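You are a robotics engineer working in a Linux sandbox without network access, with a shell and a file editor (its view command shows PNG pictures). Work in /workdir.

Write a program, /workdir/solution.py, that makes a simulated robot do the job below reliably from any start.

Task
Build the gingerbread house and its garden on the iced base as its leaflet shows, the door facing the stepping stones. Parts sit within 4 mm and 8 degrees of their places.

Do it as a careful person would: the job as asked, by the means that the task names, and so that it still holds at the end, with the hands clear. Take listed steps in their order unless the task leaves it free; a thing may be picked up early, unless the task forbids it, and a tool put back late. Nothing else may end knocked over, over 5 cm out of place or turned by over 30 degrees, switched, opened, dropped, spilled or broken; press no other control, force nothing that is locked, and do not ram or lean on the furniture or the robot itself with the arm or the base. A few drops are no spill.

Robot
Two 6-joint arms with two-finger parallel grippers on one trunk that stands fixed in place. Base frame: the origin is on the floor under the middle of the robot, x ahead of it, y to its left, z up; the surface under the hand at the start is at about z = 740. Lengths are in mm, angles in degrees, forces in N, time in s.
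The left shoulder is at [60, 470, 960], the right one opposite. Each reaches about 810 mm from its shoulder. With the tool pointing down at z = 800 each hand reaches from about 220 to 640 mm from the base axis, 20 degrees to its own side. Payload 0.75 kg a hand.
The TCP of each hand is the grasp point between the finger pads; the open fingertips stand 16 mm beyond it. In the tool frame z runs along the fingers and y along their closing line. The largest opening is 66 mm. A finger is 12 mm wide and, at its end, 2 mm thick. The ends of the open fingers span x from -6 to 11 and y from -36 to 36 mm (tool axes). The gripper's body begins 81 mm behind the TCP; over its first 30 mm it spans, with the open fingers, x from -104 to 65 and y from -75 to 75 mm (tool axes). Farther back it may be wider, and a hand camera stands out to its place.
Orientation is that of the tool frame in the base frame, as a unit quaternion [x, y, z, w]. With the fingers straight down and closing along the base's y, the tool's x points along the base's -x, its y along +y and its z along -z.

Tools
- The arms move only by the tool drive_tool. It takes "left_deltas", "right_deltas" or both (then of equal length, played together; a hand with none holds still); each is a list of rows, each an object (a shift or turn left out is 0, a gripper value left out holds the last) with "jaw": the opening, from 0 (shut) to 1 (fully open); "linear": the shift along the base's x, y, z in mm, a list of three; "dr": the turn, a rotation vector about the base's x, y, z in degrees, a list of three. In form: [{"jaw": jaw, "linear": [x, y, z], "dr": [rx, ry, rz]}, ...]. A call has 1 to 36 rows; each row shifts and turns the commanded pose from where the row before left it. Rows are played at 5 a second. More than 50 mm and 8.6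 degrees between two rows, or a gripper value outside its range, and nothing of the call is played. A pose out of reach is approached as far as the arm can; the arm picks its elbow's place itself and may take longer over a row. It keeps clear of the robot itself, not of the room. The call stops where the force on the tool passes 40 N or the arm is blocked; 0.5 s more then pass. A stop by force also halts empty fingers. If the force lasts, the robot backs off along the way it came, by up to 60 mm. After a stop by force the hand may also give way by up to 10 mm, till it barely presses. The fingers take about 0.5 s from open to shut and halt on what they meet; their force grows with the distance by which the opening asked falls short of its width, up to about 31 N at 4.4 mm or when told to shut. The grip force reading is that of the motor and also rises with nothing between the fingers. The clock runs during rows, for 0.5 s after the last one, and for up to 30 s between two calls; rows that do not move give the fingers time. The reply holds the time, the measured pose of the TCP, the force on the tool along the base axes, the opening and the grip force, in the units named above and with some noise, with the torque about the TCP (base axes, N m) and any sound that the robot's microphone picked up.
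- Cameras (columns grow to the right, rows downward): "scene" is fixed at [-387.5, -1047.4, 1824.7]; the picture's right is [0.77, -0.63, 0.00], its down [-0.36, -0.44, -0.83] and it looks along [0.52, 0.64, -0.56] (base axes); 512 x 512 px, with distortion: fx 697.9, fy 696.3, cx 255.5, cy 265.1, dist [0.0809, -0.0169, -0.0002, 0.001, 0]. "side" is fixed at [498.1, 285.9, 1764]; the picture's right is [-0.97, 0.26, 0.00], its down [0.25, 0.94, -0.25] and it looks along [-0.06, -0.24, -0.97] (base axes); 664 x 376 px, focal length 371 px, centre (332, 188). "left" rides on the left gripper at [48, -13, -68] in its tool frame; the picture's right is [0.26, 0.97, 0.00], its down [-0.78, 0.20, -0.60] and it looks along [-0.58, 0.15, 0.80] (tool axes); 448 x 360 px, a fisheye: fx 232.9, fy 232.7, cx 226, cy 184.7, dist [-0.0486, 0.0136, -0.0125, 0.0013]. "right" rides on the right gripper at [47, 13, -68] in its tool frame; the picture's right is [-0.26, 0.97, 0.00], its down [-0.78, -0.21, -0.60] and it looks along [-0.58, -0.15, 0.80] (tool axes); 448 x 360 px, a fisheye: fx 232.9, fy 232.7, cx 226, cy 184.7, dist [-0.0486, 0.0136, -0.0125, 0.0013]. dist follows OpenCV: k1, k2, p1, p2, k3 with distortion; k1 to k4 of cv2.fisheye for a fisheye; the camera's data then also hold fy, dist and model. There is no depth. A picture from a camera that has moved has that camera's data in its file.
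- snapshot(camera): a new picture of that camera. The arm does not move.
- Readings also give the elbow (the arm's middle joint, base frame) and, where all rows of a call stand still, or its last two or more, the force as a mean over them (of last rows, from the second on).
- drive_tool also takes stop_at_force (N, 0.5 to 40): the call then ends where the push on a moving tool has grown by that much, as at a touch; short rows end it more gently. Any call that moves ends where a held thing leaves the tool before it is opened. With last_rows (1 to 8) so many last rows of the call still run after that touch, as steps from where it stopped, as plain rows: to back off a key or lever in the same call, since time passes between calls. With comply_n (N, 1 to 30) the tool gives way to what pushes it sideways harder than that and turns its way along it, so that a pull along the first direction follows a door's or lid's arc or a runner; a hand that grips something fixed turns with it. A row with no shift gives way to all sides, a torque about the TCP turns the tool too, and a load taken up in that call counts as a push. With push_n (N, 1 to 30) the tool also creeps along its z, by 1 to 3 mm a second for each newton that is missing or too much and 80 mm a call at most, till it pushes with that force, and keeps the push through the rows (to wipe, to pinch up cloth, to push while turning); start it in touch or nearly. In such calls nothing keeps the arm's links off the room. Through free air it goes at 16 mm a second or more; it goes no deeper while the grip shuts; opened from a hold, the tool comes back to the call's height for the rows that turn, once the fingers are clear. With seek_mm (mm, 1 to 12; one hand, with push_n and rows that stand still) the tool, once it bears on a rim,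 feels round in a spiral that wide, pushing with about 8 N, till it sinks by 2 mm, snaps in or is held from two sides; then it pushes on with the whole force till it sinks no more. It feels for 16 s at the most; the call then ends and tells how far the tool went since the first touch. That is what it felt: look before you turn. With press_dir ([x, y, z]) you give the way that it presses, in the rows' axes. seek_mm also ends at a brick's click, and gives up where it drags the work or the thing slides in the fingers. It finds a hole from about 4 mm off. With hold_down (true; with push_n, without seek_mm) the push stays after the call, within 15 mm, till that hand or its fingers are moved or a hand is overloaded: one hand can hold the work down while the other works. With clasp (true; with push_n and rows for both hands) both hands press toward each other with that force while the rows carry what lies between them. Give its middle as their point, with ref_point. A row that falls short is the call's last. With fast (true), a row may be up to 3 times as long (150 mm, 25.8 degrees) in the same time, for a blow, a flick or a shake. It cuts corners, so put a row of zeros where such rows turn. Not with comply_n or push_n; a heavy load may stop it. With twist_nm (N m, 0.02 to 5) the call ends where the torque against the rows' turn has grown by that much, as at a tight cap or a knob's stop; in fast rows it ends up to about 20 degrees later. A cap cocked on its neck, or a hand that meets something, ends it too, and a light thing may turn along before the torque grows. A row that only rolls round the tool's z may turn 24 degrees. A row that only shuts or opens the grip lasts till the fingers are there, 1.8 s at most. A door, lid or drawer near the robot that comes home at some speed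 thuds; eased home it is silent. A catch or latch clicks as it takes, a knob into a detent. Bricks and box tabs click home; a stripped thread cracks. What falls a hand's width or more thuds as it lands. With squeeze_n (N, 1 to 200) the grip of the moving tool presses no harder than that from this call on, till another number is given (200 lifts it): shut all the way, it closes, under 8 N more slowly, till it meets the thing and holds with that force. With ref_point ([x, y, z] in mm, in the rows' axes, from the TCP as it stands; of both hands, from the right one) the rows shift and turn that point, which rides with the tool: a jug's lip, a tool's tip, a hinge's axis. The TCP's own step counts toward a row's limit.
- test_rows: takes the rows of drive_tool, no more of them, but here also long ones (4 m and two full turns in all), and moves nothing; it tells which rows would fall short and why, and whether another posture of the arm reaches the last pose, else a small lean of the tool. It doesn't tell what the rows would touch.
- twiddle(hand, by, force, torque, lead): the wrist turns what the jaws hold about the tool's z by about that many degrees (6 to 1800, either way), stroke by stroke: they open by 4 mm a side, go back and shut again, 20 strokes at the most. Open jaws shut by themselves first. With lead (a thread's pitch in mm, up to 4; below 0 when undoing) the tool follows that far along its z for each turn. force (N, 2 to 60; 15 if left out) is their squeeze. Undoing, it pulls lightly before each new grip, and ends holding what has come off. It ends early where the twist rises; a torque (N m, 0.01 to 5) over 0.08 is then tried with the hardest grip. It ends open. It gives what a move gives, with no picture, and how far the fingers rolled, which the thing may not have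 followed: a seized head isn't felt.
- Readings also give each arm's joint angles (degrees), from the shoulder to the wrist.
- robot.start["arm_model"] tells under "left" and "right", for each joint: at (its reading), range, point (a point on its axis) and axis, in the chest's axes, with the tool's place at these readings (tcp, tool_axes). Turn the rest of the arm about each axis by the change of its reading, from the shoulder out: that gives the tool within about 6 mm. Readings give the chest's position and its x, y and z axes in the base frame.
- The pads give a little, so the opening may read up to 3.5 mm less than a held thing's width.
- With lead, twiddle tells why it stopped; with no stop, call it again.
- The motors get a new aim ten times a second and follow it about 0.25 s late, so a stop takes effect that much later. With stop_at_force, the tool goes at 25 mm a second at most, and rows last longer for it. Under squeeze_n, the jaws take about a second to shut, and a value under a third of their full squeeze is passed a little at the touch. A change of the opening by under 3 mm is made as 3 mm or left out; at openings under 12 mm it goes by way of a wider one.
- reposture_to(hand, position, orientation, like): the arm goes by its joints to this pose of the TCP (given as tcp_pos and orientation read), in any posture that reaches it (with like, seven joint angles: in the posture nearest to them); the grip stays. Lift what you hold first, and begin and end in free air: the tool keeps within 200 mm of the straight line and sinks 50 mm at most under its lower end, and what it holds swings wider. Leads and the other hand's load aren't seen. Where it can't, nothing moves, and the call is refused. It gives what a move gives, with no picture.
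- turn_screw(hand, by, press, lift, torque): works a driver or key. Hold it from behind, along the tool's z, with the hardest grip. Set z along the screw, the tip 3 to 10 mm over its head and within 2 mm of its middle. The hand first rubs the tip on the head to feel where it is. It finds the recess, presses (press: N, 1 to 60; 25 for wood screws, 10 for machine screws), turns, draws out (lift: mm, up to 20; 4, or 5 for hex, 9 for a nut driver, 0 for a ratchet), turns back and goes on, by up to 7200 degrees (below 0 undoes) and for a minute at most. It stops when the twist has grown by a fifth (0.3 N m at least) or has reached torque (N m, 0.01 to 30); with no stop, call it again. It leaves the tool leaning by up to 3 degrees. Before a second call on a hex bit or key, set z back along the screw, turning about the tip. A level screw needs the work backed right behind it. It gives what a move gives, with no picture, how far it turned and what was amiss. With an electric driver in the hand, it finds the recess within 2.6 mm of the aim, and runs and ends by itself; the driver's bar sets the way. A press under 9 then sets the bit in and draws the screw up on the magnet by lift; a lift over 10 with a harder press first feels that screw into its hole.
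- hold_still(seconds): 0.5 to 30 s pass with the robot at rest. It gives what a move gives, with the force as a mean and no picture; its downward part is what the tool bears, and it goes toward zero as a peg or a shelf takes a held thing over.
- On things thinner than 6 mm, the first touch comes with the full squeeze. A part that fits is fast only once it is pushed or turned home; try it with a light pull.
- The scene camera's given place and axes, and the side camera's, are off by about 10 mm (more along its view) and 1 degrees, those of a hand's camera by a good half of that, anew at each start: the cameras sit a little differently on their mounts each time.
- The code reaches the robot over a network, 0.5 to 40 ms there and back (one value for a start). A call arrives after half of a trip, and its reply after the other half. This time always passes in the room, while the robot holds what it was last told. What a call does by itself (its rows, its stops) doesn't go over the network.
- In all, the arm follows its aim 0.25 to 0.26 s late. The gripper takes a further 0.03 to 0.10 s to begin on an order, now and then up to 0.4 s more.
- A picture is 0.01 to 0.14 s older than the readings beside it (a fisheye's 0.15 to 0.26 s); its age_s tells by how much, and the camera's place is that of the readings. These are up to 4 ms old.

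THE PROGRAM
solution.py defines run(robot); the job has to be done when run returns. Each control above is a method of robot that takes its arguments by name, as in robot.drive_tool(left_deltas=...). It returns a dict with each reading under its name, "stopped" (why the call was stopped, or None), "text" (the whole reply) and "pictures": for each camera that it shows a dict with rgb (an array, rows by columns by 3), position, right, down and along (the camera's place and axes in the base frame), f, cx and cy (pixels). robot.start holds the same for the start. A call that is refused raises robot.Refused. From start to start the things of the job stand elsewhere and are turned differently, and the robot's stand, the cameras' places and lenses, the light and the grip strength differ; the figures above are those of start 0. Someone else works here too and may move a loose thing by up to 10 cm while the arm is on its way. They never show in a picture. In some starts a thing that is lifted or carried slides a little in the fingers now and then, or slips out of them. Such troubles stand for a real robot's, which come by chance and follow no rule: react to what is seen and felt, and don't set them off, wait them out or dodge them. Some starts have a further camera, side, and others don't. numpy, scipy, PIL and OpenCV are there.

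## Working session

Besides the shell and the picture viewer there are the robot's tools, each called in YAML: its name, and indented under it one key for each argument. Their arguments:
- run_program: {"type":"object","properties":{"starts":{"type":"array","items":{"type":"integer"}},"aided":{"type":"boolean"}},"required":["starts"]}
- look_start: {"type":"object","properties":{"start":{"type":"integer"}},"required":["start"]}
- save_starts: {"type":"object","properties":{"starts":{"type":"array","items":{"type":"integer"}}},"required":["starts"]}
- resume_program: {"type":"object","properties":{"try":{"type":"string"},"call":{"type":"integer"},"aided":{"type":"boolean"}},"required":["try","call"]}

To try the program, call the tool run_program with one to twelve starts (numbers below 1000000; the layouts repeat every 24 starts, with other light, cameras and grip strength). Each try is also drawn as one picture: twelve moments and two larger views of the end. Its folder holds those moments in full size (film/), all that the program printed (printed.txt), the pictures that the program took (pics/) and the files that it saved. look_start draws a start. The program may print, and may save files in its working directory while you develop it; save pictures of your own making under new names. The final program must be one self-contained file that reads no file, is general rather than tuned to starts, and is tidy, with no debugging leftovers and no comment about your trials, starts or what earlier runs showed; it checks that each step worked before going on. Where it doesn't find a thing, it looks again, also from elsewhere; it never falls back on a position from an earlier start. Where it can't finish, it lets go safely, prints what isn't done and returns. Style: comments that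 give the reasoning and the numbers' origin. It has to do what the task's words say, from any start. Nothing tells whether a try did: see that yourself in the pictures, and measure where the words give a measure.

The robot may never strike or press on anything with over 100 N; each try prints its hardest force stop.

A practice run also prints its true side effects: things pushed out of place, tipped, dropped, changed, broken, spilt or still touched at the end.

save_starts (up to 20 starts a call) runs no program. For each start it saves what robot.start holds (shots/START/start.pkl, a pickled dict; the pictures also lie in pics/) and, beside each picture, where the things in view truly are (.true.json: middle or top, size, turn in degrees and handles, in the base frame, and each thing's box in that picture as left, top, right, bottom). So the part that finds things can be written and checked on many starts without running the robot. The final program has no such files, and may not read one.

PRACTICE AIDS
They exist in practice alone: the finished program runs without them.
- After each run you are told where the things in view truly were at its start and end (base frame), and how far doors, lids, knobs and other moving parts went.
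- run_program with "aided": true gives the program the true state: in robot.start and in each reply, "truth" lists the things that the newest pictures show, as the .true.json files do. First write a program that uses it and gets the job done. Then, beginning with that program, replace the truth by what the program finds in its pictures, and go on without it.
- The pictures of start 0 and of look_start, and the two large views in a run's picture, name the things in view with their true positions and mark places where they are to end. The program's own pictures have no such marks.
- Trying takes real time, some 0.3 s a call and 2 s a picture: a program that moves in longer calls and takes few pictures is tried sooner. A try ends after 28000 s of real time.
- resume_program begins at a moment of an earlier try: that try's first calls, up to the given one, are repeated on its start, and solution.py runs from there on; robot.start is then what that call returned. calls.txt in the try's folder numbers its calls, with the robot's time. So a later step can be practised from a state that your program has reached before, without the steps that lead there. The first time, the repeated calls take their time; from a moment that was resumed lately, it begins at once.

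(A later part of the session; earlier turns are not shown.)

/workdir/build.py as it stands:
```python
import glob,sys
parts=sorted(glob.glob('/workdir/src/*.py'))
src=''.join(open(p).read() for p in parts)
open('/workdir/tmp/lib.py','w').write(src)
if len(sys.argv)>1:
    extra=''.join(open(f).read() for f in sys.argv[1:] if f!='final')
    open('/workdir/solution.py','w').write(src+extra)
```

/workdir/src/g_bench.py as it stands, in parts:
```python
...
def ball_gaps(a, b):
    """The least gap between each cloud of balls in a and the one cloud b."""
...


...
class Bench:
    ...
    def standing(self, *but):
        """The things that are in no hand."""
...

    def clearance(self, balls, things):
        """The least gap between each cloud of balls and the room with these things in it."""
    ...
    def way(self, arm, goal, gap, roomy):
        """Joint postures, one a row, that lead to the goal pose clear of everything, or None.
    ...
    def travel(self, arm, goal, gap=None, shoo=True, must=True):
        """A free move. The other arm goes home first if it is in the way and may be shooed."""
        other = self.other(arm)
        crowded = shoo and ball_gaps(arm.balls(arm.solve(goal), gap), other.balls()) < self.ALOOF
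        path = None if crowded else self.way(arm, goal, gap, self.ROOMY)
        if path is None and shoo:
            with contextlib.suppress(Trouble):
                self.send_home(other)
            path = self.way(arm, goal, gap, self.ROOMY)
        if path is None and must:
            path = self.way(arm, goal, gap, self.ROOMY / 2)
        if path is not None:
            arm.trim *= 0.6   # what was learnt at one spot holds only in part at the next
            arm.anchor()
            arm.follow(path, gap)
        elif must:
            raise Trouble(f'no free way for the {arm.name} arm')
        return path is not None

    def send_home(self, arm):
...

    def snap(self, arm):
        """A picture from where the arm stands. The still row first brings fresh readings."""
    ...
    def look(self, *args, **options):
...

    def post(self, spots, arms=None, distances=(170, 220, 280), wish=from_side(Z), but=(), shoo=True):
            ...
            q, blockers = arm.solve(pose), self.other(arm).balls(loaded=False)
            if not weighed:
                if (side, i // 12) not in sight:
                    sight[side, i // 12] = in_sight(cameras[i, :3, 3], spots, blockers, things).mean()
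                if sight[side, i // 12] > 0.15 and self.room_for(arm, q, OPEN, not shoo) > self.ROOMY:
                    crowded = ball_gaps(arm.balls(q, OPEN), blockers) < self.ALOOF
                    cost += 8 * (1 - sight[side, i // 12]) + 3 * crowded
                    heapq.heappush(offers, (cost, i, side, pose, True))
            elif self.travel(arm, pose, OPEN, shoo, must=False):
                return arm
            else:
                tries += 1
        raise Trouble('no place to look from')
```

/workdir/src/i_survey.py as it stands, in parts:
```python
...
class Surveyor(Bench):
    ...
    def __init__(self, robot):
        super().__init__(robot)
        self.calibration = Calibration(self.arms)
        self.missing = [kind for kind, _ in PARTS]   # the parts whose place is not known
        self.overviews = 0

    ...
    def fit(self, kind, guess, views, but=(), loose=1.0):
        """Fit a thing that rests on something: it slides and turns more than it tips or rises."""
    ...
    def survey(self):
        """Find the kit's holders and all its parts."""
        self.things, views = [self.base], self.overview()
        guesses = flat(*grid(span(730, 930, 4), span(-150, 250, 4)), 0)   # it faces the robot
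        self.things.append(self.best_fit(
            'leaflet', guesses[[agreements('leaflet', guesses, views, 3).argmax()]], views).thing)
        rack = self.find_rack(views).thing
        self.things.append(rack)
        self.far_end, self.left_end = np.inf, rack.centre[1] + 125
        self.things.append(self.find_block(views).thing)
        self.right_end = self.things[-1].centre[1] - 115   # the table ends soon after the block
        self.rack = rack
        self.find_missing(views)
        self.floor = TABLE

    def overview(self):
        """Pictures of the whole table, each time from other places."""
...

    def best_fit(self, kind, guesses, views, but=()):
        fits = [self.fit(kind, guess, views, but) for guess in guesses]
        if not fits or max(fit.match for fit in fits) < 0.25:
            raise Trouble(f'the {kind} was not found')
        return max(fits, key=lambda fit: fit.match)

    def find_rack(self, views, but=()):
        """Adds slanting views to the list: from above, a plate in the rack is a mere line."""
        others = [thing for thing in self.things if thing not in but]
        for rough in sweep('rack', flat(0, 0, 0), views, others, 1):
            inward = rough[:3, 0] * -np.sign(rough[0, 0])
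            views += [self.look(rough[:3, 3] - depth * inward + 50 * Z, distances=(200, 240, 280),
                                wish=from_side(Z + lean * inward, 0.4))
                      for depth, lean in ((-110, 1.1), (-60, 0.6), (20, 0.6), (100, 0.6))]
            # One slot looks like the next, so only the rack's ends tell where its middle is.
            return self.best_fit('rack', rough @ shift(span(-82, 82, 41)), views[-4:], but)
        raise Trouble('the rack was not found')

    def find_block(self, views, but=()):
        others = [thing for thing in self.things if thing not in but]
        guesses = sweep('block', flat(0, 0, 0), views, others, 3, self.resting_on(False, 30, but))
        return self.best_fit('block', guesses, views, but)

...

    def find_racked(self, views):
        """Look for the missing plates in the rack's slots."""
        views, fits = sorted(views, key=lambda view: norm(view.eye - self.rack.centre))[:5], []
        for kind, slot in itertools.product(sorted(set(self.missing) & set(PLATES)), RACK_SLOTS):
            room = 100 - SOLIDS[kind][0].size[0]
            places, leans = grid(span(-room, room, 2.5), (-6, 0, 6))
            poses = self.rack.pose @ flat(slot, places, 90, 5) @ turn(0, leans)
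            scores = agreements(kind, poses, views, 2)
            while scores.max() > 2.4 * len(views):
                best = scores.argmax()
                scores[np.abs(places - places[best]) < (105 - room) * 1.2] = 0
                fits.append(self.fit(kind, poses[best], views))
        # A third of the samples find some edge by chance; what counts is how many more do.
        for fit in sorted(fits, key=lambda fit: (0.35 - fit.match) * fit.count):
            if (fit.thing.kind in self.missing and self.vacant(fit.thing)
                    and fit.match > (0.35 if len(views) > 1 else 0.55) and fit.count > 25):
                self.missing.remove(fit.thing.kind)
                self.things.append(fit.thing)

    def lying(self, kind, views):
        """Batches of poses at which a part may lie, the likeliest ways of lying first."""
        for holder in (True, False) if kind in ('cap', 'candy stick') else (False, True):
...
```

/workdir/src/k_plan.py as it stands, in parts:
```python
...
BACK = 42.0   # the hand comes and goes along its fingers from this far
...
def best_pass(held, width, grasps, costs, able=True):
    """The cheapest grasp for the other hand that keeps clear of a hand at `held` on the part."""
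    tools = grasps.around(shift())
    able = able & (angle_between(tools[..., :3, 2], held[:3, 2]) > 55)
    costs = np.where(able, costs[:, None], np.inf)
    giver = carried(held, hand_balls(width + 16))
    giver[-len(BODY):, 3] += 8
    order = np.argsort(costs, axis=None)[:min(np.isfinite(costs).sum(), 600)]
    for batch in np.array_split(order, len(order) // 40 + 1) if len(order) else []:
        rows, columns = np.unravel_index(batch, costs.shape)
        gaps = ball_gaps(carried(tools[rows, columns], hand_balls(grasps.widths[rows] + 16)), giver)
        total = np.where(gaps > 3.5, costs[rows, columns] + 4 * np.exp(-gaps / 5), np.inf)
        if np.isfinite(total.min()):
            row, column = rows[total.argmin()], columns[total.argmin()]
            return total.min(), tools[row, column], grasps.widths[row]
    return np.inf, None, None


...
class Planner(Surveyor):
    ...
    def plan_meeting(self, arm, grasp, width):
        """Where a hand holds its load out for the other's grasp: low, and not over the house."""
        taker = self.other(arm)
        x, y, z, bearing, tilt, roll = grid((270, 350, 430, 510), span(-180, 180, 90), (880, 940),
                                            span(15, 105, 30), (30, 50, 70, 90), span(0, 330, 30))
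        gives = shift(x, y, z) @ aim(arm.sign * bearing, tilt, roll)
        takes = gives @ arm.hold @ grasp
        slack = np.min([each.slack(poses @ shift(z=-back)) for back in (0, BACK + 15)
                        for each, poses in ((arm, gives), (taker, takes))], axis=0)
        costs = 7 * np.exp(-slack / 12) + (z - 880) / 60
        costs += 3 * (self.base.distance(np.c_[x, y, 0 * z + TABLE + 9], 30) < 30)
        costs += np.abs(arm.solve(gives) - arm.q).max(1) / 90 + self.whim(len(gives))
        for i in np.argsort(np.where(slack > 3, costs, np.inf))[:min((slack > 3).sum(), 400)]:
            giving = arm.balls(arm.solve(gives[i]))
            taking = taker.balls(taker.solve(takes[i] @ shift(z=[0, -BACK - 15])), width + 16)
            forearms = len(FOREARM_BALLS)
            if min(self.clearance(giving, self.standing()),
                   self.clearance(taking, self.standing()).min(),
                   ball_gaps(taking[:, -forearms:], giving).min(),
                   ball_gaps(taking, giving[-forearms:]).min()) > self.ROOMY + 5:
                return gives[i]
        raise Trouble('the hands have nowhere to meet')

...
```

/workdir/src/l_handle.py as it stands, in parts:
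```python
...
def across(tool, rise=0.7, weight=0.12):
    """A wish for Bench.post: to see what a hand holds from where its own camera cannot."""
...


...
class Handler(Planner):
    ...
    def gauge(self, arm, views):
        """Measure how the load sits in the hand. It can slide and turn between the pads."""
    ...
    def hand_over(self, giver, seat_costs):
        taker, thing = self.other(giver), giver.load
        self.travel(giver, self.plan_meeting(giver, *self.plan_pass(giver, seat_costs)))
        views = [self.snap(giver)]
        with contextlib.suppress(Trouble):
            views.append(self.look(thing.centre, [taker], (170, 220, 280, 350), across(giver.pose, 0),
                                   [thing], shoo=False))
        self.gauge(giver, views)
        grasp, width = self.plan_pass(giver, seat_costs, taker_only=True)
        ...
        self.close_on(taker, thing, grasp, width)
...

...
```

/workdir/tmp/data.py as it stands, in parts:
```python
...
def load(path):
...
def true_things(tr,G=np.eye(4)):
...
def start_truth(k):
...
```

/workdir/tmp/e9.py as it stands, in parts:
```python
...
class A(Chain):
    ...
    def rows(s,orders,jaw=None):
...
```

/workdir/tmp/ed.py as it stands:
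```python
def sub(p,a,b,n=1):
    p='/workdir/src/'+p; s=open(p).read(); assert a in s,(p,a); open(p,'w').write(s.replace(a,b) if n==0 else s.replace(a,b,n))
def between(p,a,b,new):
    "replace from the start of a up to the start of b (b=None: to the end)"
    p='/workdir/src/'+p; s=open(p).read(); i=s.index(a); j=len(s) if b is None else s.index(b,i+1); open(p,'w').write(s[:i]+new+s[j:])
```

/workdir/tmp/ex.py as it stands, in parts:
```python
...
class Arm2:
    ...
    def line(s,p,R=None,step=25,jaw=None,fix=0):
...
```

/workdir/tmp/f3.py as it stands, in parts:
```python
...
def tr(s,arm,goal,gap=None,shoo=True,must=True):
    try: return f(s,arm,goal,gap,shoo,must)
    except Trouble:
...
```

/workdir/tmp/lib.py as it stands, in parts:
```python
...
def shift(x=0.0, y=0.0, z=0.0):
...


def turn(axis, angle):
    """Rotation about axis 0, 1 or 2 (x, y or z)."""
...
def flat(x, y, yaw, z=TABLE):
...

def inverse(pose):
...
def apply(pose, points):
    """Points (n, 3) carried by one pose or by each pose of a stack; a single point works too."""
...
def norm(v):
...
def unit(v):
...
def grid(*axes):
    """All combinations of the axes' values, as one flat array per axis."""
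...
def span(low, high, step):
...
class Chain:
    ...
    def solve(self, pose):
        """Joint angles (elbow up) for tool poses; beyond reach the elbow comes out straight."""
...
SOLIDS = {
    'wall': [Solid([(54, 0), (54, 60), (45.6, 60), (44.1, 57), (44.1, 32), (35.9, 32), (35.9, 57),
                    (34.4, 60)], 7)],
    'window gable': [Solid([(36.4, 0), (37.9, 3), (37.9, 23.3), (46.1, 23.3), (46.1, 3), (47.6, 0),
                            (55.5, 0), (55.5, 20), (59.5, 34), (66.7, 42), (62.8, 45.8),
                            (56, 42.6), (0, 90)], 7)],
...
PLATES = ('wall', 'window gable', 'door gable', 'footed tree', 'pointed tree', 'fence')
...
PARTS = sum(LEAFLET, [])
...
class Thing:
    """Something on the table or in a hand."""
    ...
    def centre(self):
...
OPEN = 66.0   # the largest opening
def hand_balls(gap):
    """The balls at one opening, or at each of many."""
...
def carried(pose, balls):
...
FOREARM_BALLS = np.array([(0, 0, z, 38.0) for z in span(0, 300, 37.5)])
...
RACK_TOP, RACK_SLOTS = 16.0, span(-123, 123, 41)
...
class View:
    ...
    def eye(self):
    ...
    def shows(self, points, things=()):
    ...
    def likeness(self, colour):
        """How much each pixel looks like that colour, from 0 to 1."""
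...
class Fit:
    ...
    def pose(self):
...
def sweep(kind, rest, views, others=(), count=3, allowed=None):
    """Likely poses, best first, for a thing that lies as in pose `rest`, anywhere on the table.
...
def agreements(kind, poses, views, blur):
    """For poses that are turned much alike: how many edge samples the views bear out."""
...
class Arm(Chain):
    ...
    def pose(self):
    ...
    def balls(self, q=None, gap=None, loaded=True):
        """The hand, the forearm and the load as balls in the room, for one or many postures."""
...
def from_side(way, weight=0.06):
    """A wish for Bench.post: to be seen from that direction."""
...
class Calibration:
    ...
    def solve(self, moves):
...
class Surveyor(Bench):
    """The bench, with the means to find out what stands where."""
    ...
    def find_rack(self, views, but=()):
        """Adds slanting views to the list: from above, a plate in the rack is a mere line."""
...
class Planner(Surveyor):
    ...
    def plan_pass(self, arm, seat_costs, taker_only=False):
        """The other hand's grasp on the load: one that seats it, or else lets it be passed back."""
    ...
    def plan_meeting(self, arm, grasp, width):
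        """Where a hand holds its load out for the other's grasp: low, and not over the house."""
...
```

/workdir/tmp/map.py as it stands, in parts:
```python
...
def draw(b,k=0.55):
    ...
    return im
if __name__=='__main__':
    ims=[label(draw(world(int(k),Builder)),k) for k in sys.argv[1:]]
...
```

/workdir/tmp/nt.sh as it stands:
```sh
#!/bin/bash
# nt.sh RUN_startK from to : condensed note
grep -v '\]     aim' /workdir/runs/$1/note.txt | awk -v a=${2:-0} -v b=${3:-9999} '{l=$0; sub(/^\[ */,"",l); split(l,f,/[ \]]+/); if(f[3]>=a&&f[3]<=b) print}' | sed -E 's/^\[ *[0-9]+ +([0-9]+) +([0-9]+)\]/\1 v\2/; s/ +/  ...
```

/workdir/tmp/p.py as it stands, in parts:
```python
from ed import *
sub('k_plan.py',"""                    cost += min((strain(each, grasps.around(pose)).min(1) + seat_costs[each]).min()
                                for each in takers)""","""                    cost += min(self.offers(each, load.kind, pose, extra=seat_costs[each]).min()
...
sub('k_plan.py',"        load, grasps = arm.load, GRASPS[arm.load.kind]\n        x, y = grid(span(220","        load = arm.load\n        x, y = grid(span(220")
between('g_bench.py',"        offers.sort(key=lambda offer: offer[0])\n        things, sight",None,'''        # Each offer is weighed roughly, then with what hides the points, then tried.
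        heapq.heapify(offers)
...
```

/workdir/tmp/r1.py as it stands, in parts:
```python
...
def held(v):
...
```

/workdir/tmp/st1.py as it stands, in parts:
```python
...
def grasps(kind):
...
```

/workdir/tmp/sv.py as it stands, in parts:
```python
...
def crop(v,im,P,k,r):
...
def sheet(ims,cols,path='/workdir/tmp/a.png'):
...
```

```bash
cd /workdir/tmp; python3 - <<'E'
from ed import *
between('k_plan.py',"        gaps = ball_gaps(carried(tools[rows, columns], hand_balls(grasps.widths[rows] + 16)), giver)","    return np.inf, None, None",'''        takers = carried(tools[rows, columns], hand_balls(grasps.widths[rows] + 16))
        gaps = ball_gaps(takers, giver)
        total = np.where(gaps > 3.5, costs[rows, columns] + 4 * np.exp(-gaps / 5), np.inf)
        for best in np.argsort(total)[:np.isfinite(total).sum()]:
            tool = tools[rows[best], columns[best]]
            backed = np.array([takers[best] - BACK * tool[:, 2], takers[best] + BACK * held[:, 2]])
            if ball_gaps(backed, giver).min() > 14:   # the gap opens as either hand backs off
                return total[best], tool, grasps.widths[rows[best]]
''')
sub('k_plan.py',"""            giving = arm.balls(arm.solve(gives[i]))
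            taking = taker.balls(taker.solve(takes[i] @ shift(z=[0, -BACK - 15])), width + 16)
            forearms = len(FOREARM_BALLS)
            if min(self.clearance(giving, self.standing()),
                   self.clearance(taking, self.standing()).min(),
                   ball_gaps(taking[:, -forearms:], giving).min(),
                   ball_gaps(taking, giving[-forearms:]).min()) > self.ROOMY + 5:
""","""            backs, forearms = shift(z=[0, -BACK - 15, -BACK - 40]), len(FOREARM_BALLS)
            giving = arm.balls(arm.solve(gives[i] @ backs), OPEN)
            taking = taker.balls(taker.solve(takes[i] @ backs), OPEN)
            if (self.clearance(giving, self.standing()).min() > self.ROOMY + 5
                    and self.clearance(taking, self.standing()).min() > self.ROOMY + 5
                    and ball_gaps(taking[:, -forearms:], giving[0]).min() > self.ALOOF
                    and ball_gaps(taking, giving[0, -forearms:]).min() > self.ALOOF):
""")
sub('g_bench.py',"""            elif self.travel(arm, pose, OPEN, shoo, must=False):
                return arm
            else:
                tries += 1
""","""            elif self.travel(arm, pose, OPEN, shoo, must=False):
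                return arm
            else:
                tries += 1
""")
E
cd ..; python3 build.py; cd tmp; cat >> f3.py <<'E'
E
sed -i 's/^    try: return f(s,arm,goal,gap,shoo,must)/    try:\n        r=f(s,arm,goal,gap,shoo,must)\n        if not r: print("\\nno",arm.name,arm.q.round(),arm.pose[:3,3].round(),goal[:3,3].round(),s.room_for(arm,np.array([arm.q,arm.solve(goal)]),66),s.room_for(arm,arm.q))\n        return r/' f3.py
export OMP_NUM_THREADS=1; (python3 f3.py 17 20 > f1.txt &  python3 f3.py 15 13 > f2.txt; wait); cat f1.txt f2.txt | cut -c1-220 | grep -v '^$' | head -40
```

```text
17 loll:R_ base [-220.    0.] wall:L>L0 wall:L>L1 wind:L>L0 door:L>L0 roof:R>R1 roof:R>R3 cand:R>R4 foot:L>L3 foot:L>L1 poin:L~>R1 poin:L~>R3 stem:R>R2 loll:R_ loll:R>R4 loll:R_ loll:R>R4 cap:R>R1 fenc:L>L3 fenc:L>L2 fen
20 no right [ 35. -11. 114.   0.  77.   0.] [ 300. -300. 1000.] [ 448. -106.  834.] [30.  24.2] 30.0
poin:L~>R5 poin:L~>R2 stem:R>R2 loll:R>R2 loll:R>R2 cap:R>R1 fenc:L>L4 fenc:L~>R2 fenc:L~>R1 
15 no right [ 35. -11. 114.  -0.  77.   0.] [ 300. -300. 1000.] [345. -51. 836.] [30.   23.28] 30.0
wall:L>L1 wind:L>L3 door:L>L1 roof:R>R1 roof:R_ roof:R>R2 cand:R>R2 
no left [ 35. -11. 114.   0.  77.   0.] [ 300.  300. 1000.] [275.  13. 936.] [30.   22.75] 30.0
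foot:L>L1 foot:L>L1 poin:L~>R2 poin:L~>R3 stem:R>R4 loll:R_ loll:L>L1 loll:R>R7 cap:R>R3 fenc:L>L4 fenc:L>L11 fenc:L>L1 
13 no right [ 35. -11. 114.  -0.  77.   0.] [ 300. -300. 1000.] [345. -87. 836.] [30.   25.56] 30.0
wall:L>L2 wind:L~>R1 door:L>L2 roof:R>R0 roof:R>R1 cand:R>R2 foot:L>L6 foot:L>L1 poin:L~>R4 poin:L~
FAIL right q [ 37.  61.  44.  67.  84. 141.] goal [  72.   35.   80.  -37.   44. -139.] [412.  26. 892.] [315.  53. 885.] room [30.    9.91] [30. 30.] other [350.  90. 880.] [  42.   23.  100.   36.   49. -115.]
no free way for the right arm [('base', array([347., -49., 749.])), ('block', array([ 399., -274.,  750.])), ('cap', array([ 376., -341.,  766.]))]
```

```bash
cd /workdir/tmp; python3 - <<'E'
from ed import *
sub('g_bench.py',"""            path = self.way(arm, goal, gap, self.ROOMY / 2)
        if path is not None:
""","""            path = self.way(arm, goal, gap, self.ROOMY / 2)
        if path is None and must and goal is not arm.home:
            self.send_home(arm)
            path = self.way(arm, goal, gap, self.ROOMY / 2)
        if path is not None:
""")
between('l_handle.py',"        self.travel(giver, self.plan_meeting(","        self.gauge(giver, views)",'''        grasp, width = self.plan_pass(giver, seat_costs)
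        self.travel(giver, self.plan_meeting(giver, grasp, width))
        views, bound = [self.snap(giver)], taker.solve(thing.pose @ grasp)

        def wish(ways, q):
            return across(giver.pose, 0)(ways, q) + np.abs(q - bound).max(1) / 45

        with contextlib.suppress(Trouble):
            views.append(self.look(thing.centre, [taker], (170, 220, 280, 350), wish, [thing], False))
''')
E
cd ..; python3 build.py; cd tmp; ls ../runs | grep -E "^02[0-5]" | tr '\n' ' '; cat > rk.py <<'E'
"offline: rack and racked plates on recorded survey views"
from data import *
import sys,time
def setup(run):
    V,L=load(run); n=[len(v.d['things']) for v in V]; i=n.index(2); R=V[i:i+4]; O=V[i-10:i]
    k=int(run.split('start')[1]); b=Surveyor.__new__(Surveyor); b.things=[Thing(a,p) for a,p,_,h in R[0].d['things']]; b.base=b.things[0]; b.arms=[]
    b.missing=[kind for kind,_ in PARTS]; it=iter(R); b.look=lambda *a,**k:next(it)
    tr=start_truth(k); G=b.base.pose@inverse(true_things(tr)[0].pose)
    if norm(G[:3,3])>25: G=np.eye(4)
    return b,O,true_things(tr,G),V
def report(b,T):
    out=''
    for t in T:
        if t.kind in PLATES:
            d=min([norm(x.centre-t.centre) for x in b.things if x.kind==t.kind] or [999]); out+=' %s%s'%(t.kind[:2],'%.0f'%d if d<999 else '--')
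    w=sorted([t for t in T if t.kind=='wall'],key=lambda t:t.pose[0,3])[0]
    return 'rack off %3.0f |'%norm((b.rack.centre-w.centre)[:2])+out
if __name__=='__main__':
  for run in sys.argv[1:]:
    b,O,T,V=setup(run); t0=time.time(); b.find_rack(O); print(run[2:],report(b,T),'%.0fs'%(time.time()-t0),flush=True)
E
```

```text
020_start0 020_start1 020_start10 020_start11 020_start2 020_start3 020_start4 020_start5 020_start6 020_start7 020_start8 020_start9 021_start12 021_start13 021_start14 021_start15 021_start16 021_start17 021_start18 021_start19 021_start20 021_start21 021_start22 021_start23 022_start13 022_start14 022_start17 022_start20 023_start13 023_start17 024_start13 024_start14 024_start17 024_start20 024_start3 024_start5 025_start0 025_start1 025_start13 025_start16 025_start2 025_start3 025_start4 025_start5 025_start6 025_start7 025_start8 025_start9 
```

```bash
cd /workdir/tmp; python3 - <<'E'
from ed import *
between('i_survey.py',"    def find_rack(self","    def find_block",'''    def find_rack(self, views):
        """Find the rack and its plates.

        Adds slanting views to the list: from above, a plate in the rack is a mere line.
        """
        rough = self.best_fit('rack', sweep('rack', flat(0, 0, 0), views, self.things, 1), views,
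                              least=0).pose
        rough = rough @ turn(2, 180 * (rough[0, 0] < 0))
        views += [self.look(apply(rough, [x, 0, 50]), distances=(200, 240, 280),
                            wish=from_side(Z - lean * rough[:3, 0], 0.4))
                  for x, lean in ((-110, 1.1), (-60, 0.6), (20, 0.6), (100, 0.6))]
        # One slot looks like the next, so only the rack's ends tell where its middle is, and it
        # takes the plates to tell which parts of it are in sight.
        guesses, known = rough @ shift(span(-82, 82, 41)), len(self.things)
        self.rack = self.best_fit('rack', guesses, views[-4:]).thing
        self.things.append(self.rack)
        self.find_racked(views)
        slots = np.array([thing.pose[:3, 3] for thing in self.things[known + 1:]]).reshape(-1, 3)
        holding = (np.abs(apply(inverse(guesses), slots)[..., 0]) < 135).all(1)
        self.rack.pose = self.best_fit('rack', guesses[holding], views[-4:], [self.rack]).pose
        self.find_racked(views)

''')
sub('i_survey.py',"""    def best_fit(self, kind, guesses, views, but=()):
        fits = [self.fit(kind, guess, views, but) for guess in guesses]
        if not fits or max(fit.match for fit in fits) < 0.25:""","""    def best_fit(self, kind, guesses, views, but=(), least=0.25):
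        fits = [self.fit(kind, guess, views, but) for guess in guesses]
        if not fits or max(fit.match for fit in fits) < least:""")
sub('i_survey.py',"""        rack = self.find_rack(views).thing
        self.things.append(rack)
        self.far_end, self.left_end = np.inf, rack.centre[1] + 125
""","""        self.find_rack(views)
        self.far_end, self.left_end = np.inf, self.rack.centre[1] + 125
""")
sub('i_survey.py',"""        self.rack = rack
""","")
sub('i_survey.py',"""        self.things, views = [self.base], self.overview()
""","""        self.things, self.missing = [self.base], [kind for kind, _ in PARTS]
        views = self.overview()
""")
sub('i_survey.py',"self.missing = [kind for kind, _ in PARTS]   # the parts","self.missing = []   # the parts")
E
cd ..; python3 build.py; cd tmp; export OMP_NUM_THREADS=1; python3 rk.py 025_start{0,1,2,3,4,5,6,7,8,9,13,16} > f1.txt 2>&1 & python3 rk.py 021_start{12,14,15,17,18,19,20,21,22,23} 024_start{3,5} > f2.txt 2>&1; wait; cat f1.txt f2.txt
```

```text
5_start0 rack off   0 | wa1 fo2 po2 wa2 fo1 po2 do2 wi1 fe12 fe1 fe1 8s
5_start1 rack off   2 | wa2 fo3 po3 wa2 fo3 po3 do2 wi2 fe64 fe3 fe3 10s
5_start2 rack off   3 | wa3 fo4 po3 wa3 fo3 po3 do3 wi3 fe65 fe4 fe4 10s
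5_start3 rack off   1 | wa1 fo41 po2 wa1 fo1 po41 do1 wi1 fe2 fe1 fe2 8s
5_start4 rack off   1 | wa2 fo0 po2 wa1 fo1 po2 do2 wi2 fe65 fe1 fe1 9s
5_start5 rack off   1 | wa2 fo4 po4 wa2 fo3 po4 do2 wi2 fe11 fe2 fe3 7s
5_start6 rack off   3 | wa3 fo4 po4 wa3 fo3 po4 do4 wi3 fe11 fe4 fe3 7s
5_start7 rack off   3 | wa3 fo3 po2 wa3 fo2 po4 do4 wi3 fe4 fe3 fe3 7s
5_start8 rack off   3 | wa4 fo4 po4 wa4 fo3 po4 do6 wi4 fe11 fe7 fe4 8s
5_start9 rack off   2 | wa1 fo1 po1 wa2 fo1 po1 do2 wi2 fe2 fe1 fe2 8s
5_start13 rack off   4 | wa3 fo4 po3 wa3 fo3 po4 do4 wi4 fe5 fe5 fe4 7s
5_start16 rack off   3 | wa2 fo3 po3 wa2 fo2 po3 do2 wi2 fe67 fe3 fe3 9s
1_start12 rack off   3 | wa3 fo3 po3 wa3 fo1 po3 do3 wi3 fe67 fe3 fe2 10s
1_start14 rack off   2 | wa1 fo2 po1 wa2 fo1 po2 do2 wi2 fe3 fe2 fe2 8s
1_start15 rack off   1 | wa2 fo1 po2 wa1 fo1 po2 do2 wi1 fe66 fe1 fe1 10s
1_start17 rack off   1 | wa2 fo1 po2 wa1 fo2 po2 do1 wi1 fe1 fe2 fe2 6s
1_start18 rack off   2 | wa2 fo2 po2 wa2 fo2 po4 do2 wi1 fe2 fe3 fe2 8s
1_start19 rack off   1 | wa1 fo0 po1 wa1 fo1 po1 do2 wi1 fe66 fe1 fe1 9s
1_start20 rack off   2 | wa3 fo3 po4 wa3 fo3 po4 do4 wi2 fe4 fe3 fe3 8s
1_start21 rack off   1 | wa1 fo2 po2 wa1 fo2 po2 do1 wi1 fe2 fe1 fe1 7s
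1_start22 rack off   3 | wa3 fo2 po2 wa2 fo3 po3 do3 wi2 fe3 fe2 fe3 7s
1_start23 rack off   3 | wa2 fo4 po2 wa3 fo2 po3 do3 wi3 fe66 fe2 fe3 10s
4_start3 rack off   2 | wa1 fo2 po3 wa1 fo1 po2 do1 wi1 fe4 fe1 fe1 8s
4_start5 rack off   2 | wa3 fo4 po4 wa2 fo3 po4 do2 wi3 fe11 fe3 fe2 8s
```

```bash
cd /workdir/tmp; python3 - <<'E'
from rk import *
from sv import *
ims=[]
for run in ('025_start2','025_start0','025_start4'):
    b,O,T,V=setup(run); b.find_rack(O); F=max([t for t in T if t.kind=='fence'],key=lambda t:t.centre[1])
    vs=sorted(O,key=lambda view: norm(view.eye - b.rack.centre))[:5]
    for v in vs:
        im=draw(v,[F],[t for t in b.things if t.kind!='fence'],k=3); lk=cv2.cvtColor(np.uint8(255*cv2.resize(v.likeness('cocoa'),None,fx=3,fy=3)),cv2.COLOR_GRAY2BGR)
        ims.append(np.vstack([crop(v,im,F.centre,3,120)[30:210],crop(v,lk,F.centre,3,120)[60:180]]))
sheet(ims,5)
E
```

```text
(no output)
```

View /workdir/tmp/a.png

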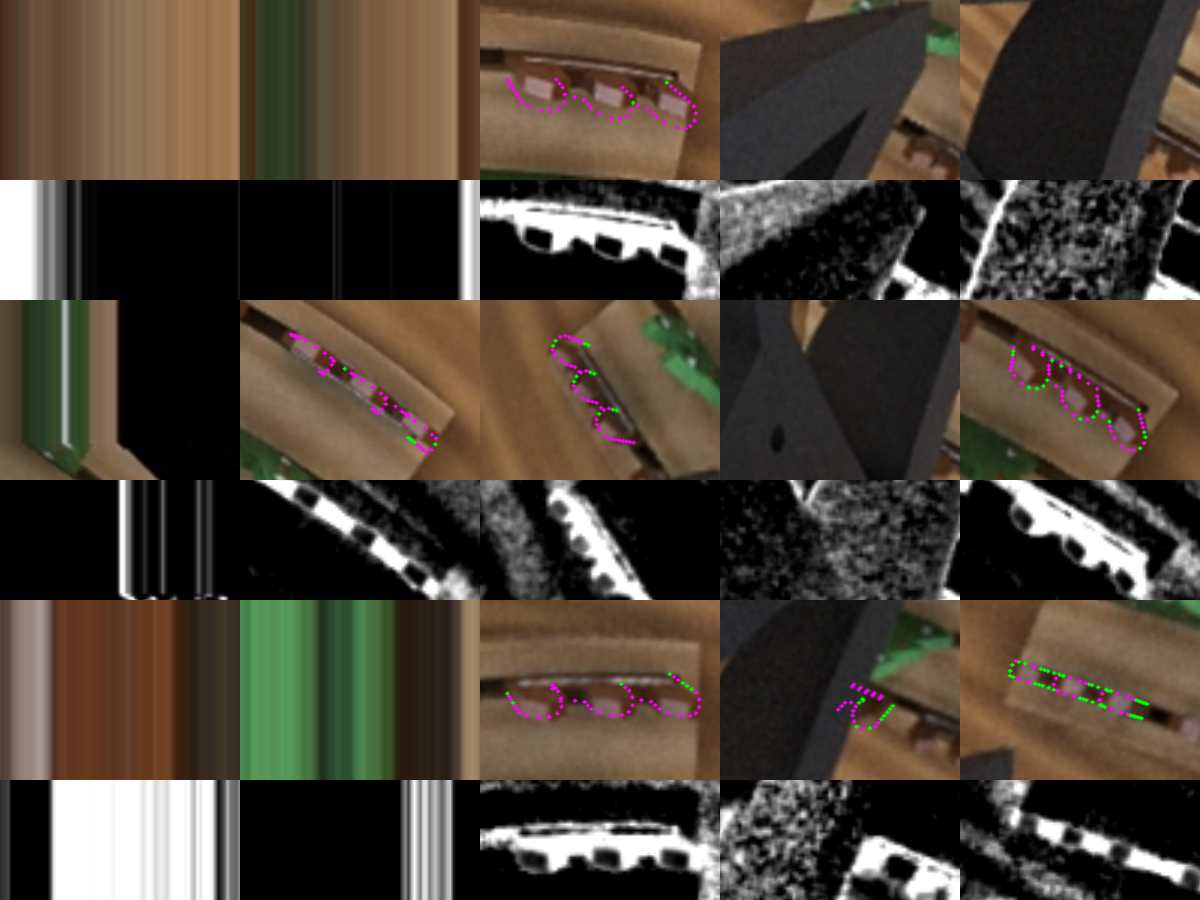

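```bash
cd /workdir/tmp; python3 - <<'E'
from ed import *
between('i_survey.py',"    def find_racked(self","        # A third of the samples",'''    def find_racked(self, views):
        """Look for the missing plates in the rack's slots, in the views that face each slot best."""
        fits = []
        for slot in RACK_SLOTS:
            line = apply(self.rack.pose, np.c_[[slot] * 9, span(-88, 88, 22), [45] * 9])

            def worth(view):
                ways = view.eye - line
                return view.shows(line) @ (np.abs(ways @ self.rack.pose[:3, 0]) / norm(ways) ** 3)

            best = sorted(views, key=worth)[-3:]
            for kind in sorted(set(self.missing) & set(PLATES)):
                room = 96 - SOLIDS[kind][0].size[0]
                places, leans = grid(span(-room, room, 2), (-9, 0, 9))
                poses = self.rack.pose @ flat(slot, places, 90, 5) @ turn(0, leans)
                scores = agreements(kind, poses, best, 2)
                while scores.max() > 2.4 * len(best):
                    peak = scores.argmax()
                    scores[np.abs(places - places[peak]) < (100 - room) * 0.6] = 0
                    fits.append(self.fit(kind, poses[peak], best))
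''')
E
cd ..; python3 build.py; cd tmp; cat > rk.sh <<'E'
export OMP_NUM_THREADS=1; python3 rk.py 025_start{0,1,2,3,4,5,6,7,8,9,13,16} > f1.txt 2>&1 & python3 rk.py 021_start{12,14,15,17,18,19,20,21,22,23} 024_start{3,5} > f2.txt 2>&1; wait; cat f1.txt f2.txt | grep -E "[a-z]([0-9][0-9]|[6-9]|--)( |$)|rror|off +[0-9][0-9]"
E
bash rk.sh; tail -2 f1.txt
```

```text
5_start6 rack off   3 | wa3 fo5 po3 wa3 fo3 po4 do5 wi4 fe6 fe4 fe3 8s
5_start7 rack off   3 | wa3 fo3 po2 wa4 fo4 po5 do6 wi4 fe5 fe3 fe3 8s
5_start8 rack off   3 | wa-- fo6 po4 wa-- fo4 po6 do5 wi4 fe6 fe4 fe4 9s
5_start9 rack off   2 | wa1 fo1 po1 wa1 fo1 po0 do2 wi2 fe1 fe2 fe2 8s
5_start13 rack off   4 | wa3 fo4 po3 wa3 fo3 po4 do4 wi4 fe4 fe64 fe3 11s
5_start16 rack off   3 | wa2 fo2 po2 wa2 fo2 po3 do2 wi2 fe2 fe3 fe3 8s
1_start12 rack off   3 | wa2 fo3 po3 wa2 fo1 po2 do3 wi3 fe2 fe3 fe2 8s
1_start14 rack off   2 | wa2 fo3 po2 wa1 fo1 po3 do2 wi2 fe3 fe3 fe2 8s
1_start15 rack off   1 | wa1 fo1 po2 wa1 fo2 po2 do2 wi1 fe1 fe1 fe2 8s
1_start17 rack off   1 | wa1 fo1 po2 wa1 fo2 po2 do1 wi2 fe2 fe2 fe2 8s
1_start18 rack off   2 | wa2 fo3 po2 wa1 fo2 po3 do-- wi-- fe2 fe2 fe1 11s
1_start19 rack off   1 | wa0 fo1 po1 wa1 fo1 po1 do2 wi2 fe3 fe3 fe2 8s
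1_start20 rack off   2 | wa3 fo3 po4 wa3 fo4 po3 do5 wi3 fe4 fe3 fe4 8s
1_start21 rack off   1 | wa1 fo2 po2 wa2 fo1 po2 do1 wi1 fe1 fe2 fe1 8s
1_start22 rack off   3 | wa3 fo2 po2 wa3 fo3 po4 do3 wi2 fe3 fe2 fe3 8s
1_start23 rack off   3 | wa3 fo4 po4 wa3 fo3 po4 do4 wi3 fe3 fe4 fe4 8s
5_start13 rack off   4 | wa3 fo4 po3 wa3 fo3 po4 do4 wi4 fe4 fe64 fe3 11s
5_start16 rack off   3 | wa2 fo2 po2 wa2 fo2 po3 do2 wi2 fe2 fe3 fe3 8s
```

```bash
cd /workdir/tmp; python3 - <<'E'
from ed import *
sub('i_survey.py',"""                return view.shows(line) @ (np.abs(ways @ self.rack.pose[:3, 0]) / norm(ways) ** 3)

            best = sorted(views, key=worth)[-3:]
""","""                facing = np.minimum(np.abs(unit(ways) @ self.rack.pose[:3, 0]), 0.55)
                return view.shows(line, self.things) @ (facing / norm(ways) ** 2)

            best = sorted(views, key=worth)[-4:]
""")
E
cd ..; python3 build.py; cd tmp; sed -i 's/grep -E .*/grep -E "[a-z][a-z]([0-9][0-9]|[7-9]|--) |rror|off +[0-9][0-9]"/' rk.sh; bash rk.sh
```

```text
5_start7 rack off   3 | wa3 fo3 po2 wa4 fo4 po5 do4 wi3 fe4 fe3 fe2 11s
5_start8 rack off   3 | wa-- fo4 po4 wa-- fo4 po5 do6 wi5 fe6 fe4 fe4 12s
5_start9 rack off   2 | wa1 fo0 po1 wa1 fo1 po1 do2 wi2 fe1 fe1 fe1 10s
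5_start13 rack off   4 | wa3 fo5 po2 wa3 fo3 po5 do4 wi4 fe4 fe3 fe3 11s
5_start16 rack off   3 | wa3 fo3 po2 wa2 fo2 po3 do2 wi2 fe2 fe3 fe3 10s
1_start12 rack off   3 | wa2 fo3 po3 wa2 fo2 po3 do3 wi3 fe2 fe3 fe2 11s
1_start14 rack off   2 | wa1 fo3 po2 wa1 fo1 po3 do2 wi2 fe3 fe2 fe1 9s
1_start15 rack off   1 | wa1 fo1 po2 wa1 fo2 po2 do1 wi1 fe1 fe1 fe2 9s
1_start17 rack off   1 | wa1 fo1 po2 wa1 fo2 po2 do1 wi2 fe2 fe2 fe2 9s
1_start18 rack off   2 | wa1 fo3 po2 wa1 fo2 po3 do2 wi2 fe2 fe2 fe2 10s
1_start19 rack off   1 | wa1 fo1 po1 wa1 fo1 po1 do1 wi1 fe3 fe2 fe1 10s
1_start20 rack off   2 | wa3 fo3 po3 wa3 fo3 po4 do5 wi3 fe4 fe3 fe3 10s
1_start21 rack off   1 | wa1 fo2 po2 wa1 fo2 po2 do1 wi1 fe1 fe2 fe1 10s
1_start22 rack off   3 | wa2 fo1 po2 wa3 fo3 po3 do3 wi2 fe2 fe2 fe3 10s
1_start23 rack off   3 | wa3 fo4 po3 wa3 fo3 po3 do4 wi3 fe3 fe3 fe4 13s
```

```bash
cd /workdir; W=130 tmp/nt.sh 025_start7 0 999 | grep -A14 -m1 "inspect cap"; W=130 tmp/nt.sh 025_start0 0 999 | grep -A12 -m1 "lower cap"
```

```text
1276 v251 inspect cap [470 -356 770]m0.89 n28 [-0.4 0.1 0.7 -0.1 -0.1 -0.2]
1284 v252 pregrasp m0.61 n28 [0.4 -1.3 0.5 0 -0 0]
1296 v252 closed 27.4/28 force 3.4 [-0.9 0.3 -0.4 -0 -0.3 -0]
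1299 v253 gauge v1 try0 m0.76 n21 [1.9 0.3 -1.9 -1.4 0.1 -0.1] 
1299 v253 pick True cap [471 -356 796] right tilt 9 gap 27.4 slack 41
1314 v254 gauge v1 try0 m0.67 n21 [0.1 -0.3 0.4 -1.3 -2.1 -0.5] 
1322 v256 sight_base m0.72 n149 [0.2 -0.1 0.2] | m0.84 n77 [0 0 0.1] | m0.60 n73 [-0.1 -0.4 0.3]
1322 v256 gauge v2 try0 m0.77 n41 [-0.2 -0.5 1.2 -1.5 -1.8 -1.1] 
1322 v256 lower cap right tilt 12 slack 23
1330 v258 sight_base m0.76 n130 [-0.2 0.1 0] | m0.91 n66 [0 0 -0.1] | m0.60 n64 [-0.2 -0.2 0.1]
1330 v258 gauge v2 try0 m0.73 n41 [0.6 -0.3 -0.1 -0.6 -3.5 -0.1] AT [0.5 0 3.8 -3.2 -1.5 0.1]
1334 v260 sight_base m0.75 n130 [-0 -0 0] | m0.90 n68 [0 -0 -0.2] | m0.58 n61 [-0 -0.3 0.1]
1334 v260 gauge v2 try2 m0.71 n42 [1.3 -0.2 -0.6 -0.8 -6.9 -0.5] AT [-1.2 2.1 3.5 -1.5 -0.7 0.8]
1336 v260 lower cap right tilt 18 slack 26
1343 v262 sight_base m0.73 n136 [0 -0.1 0] | m0.87 n74 [-0 -0 -0.2] | m0.63 n61 [0.3 -0.4 0.2]
1500 v276 lower cap right tilt 16 slack 17
1506 v278 gauge v2 try0 m0.76 n48 [0.1 -0.4 0.2 -1.6 -0.6 -1] AT [0.4 -1 4.2 0.6 -1.9 0.1]
1510 v280 gauge v2 try1 m0.59 n48 [0 0.1 -0.5 -0.4 1.7 -1.1] AT [-1.6 -0.2 3.1 2 0.7 0.6]
1513 v280 lower cap right tilt 22 slack 21
1524 v282 gauge v2 try0 m0.70 n47 [0.7 -0.1 -0.7 -0.9 -0.8 -1] AT [0.4 0.3 3.9 0.2 -1.6 1]
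1528 v284 gauge v2 try2 m0.70 n48 [-0.1 0.1 -0.7 -1.3 1.6 -1.2] AT [-0.2 0.3 3.2 1.1 -1.1 0.7]
1530 v284 lower cap right tilt 21 slack 21
1539 v286 gauge v2 try2 m0.66 n47 [1 -0.4 -0.1 -0.4 -4.4 -0.2] AT [0.7 0.8 5.9 -1.4 -2 -0.3]
1543 v288 gauge v2 try0 m0.66 n47 [0.1 -0.1 -0.8 -1.3 -2.4 -0.9] AT [-0.6 0.5 3.9 -1 -2.1 0.8]
1546 v288 lower cap right tilt 24 slack 23
1554 v290 gauge v2 try1 m0.66 n58 [0.5 0.1 -0.1 -0.8 -4 -0.6] AT [0.5 -0.5 4.6 -3.2 -2.7 1]
1558 v292 gauge v2 try0 m0.65 n57 [1.1 0.3 -0.9 -1.6 -4.9 0.9] AT [-0.4 0.9 4 -3.9 -3 -0.5]
1561 v292 step TROUBLE no free spot for the cap [('step', 2341), ('build_in', 2324), ('plan_put_down', 1836)]
```

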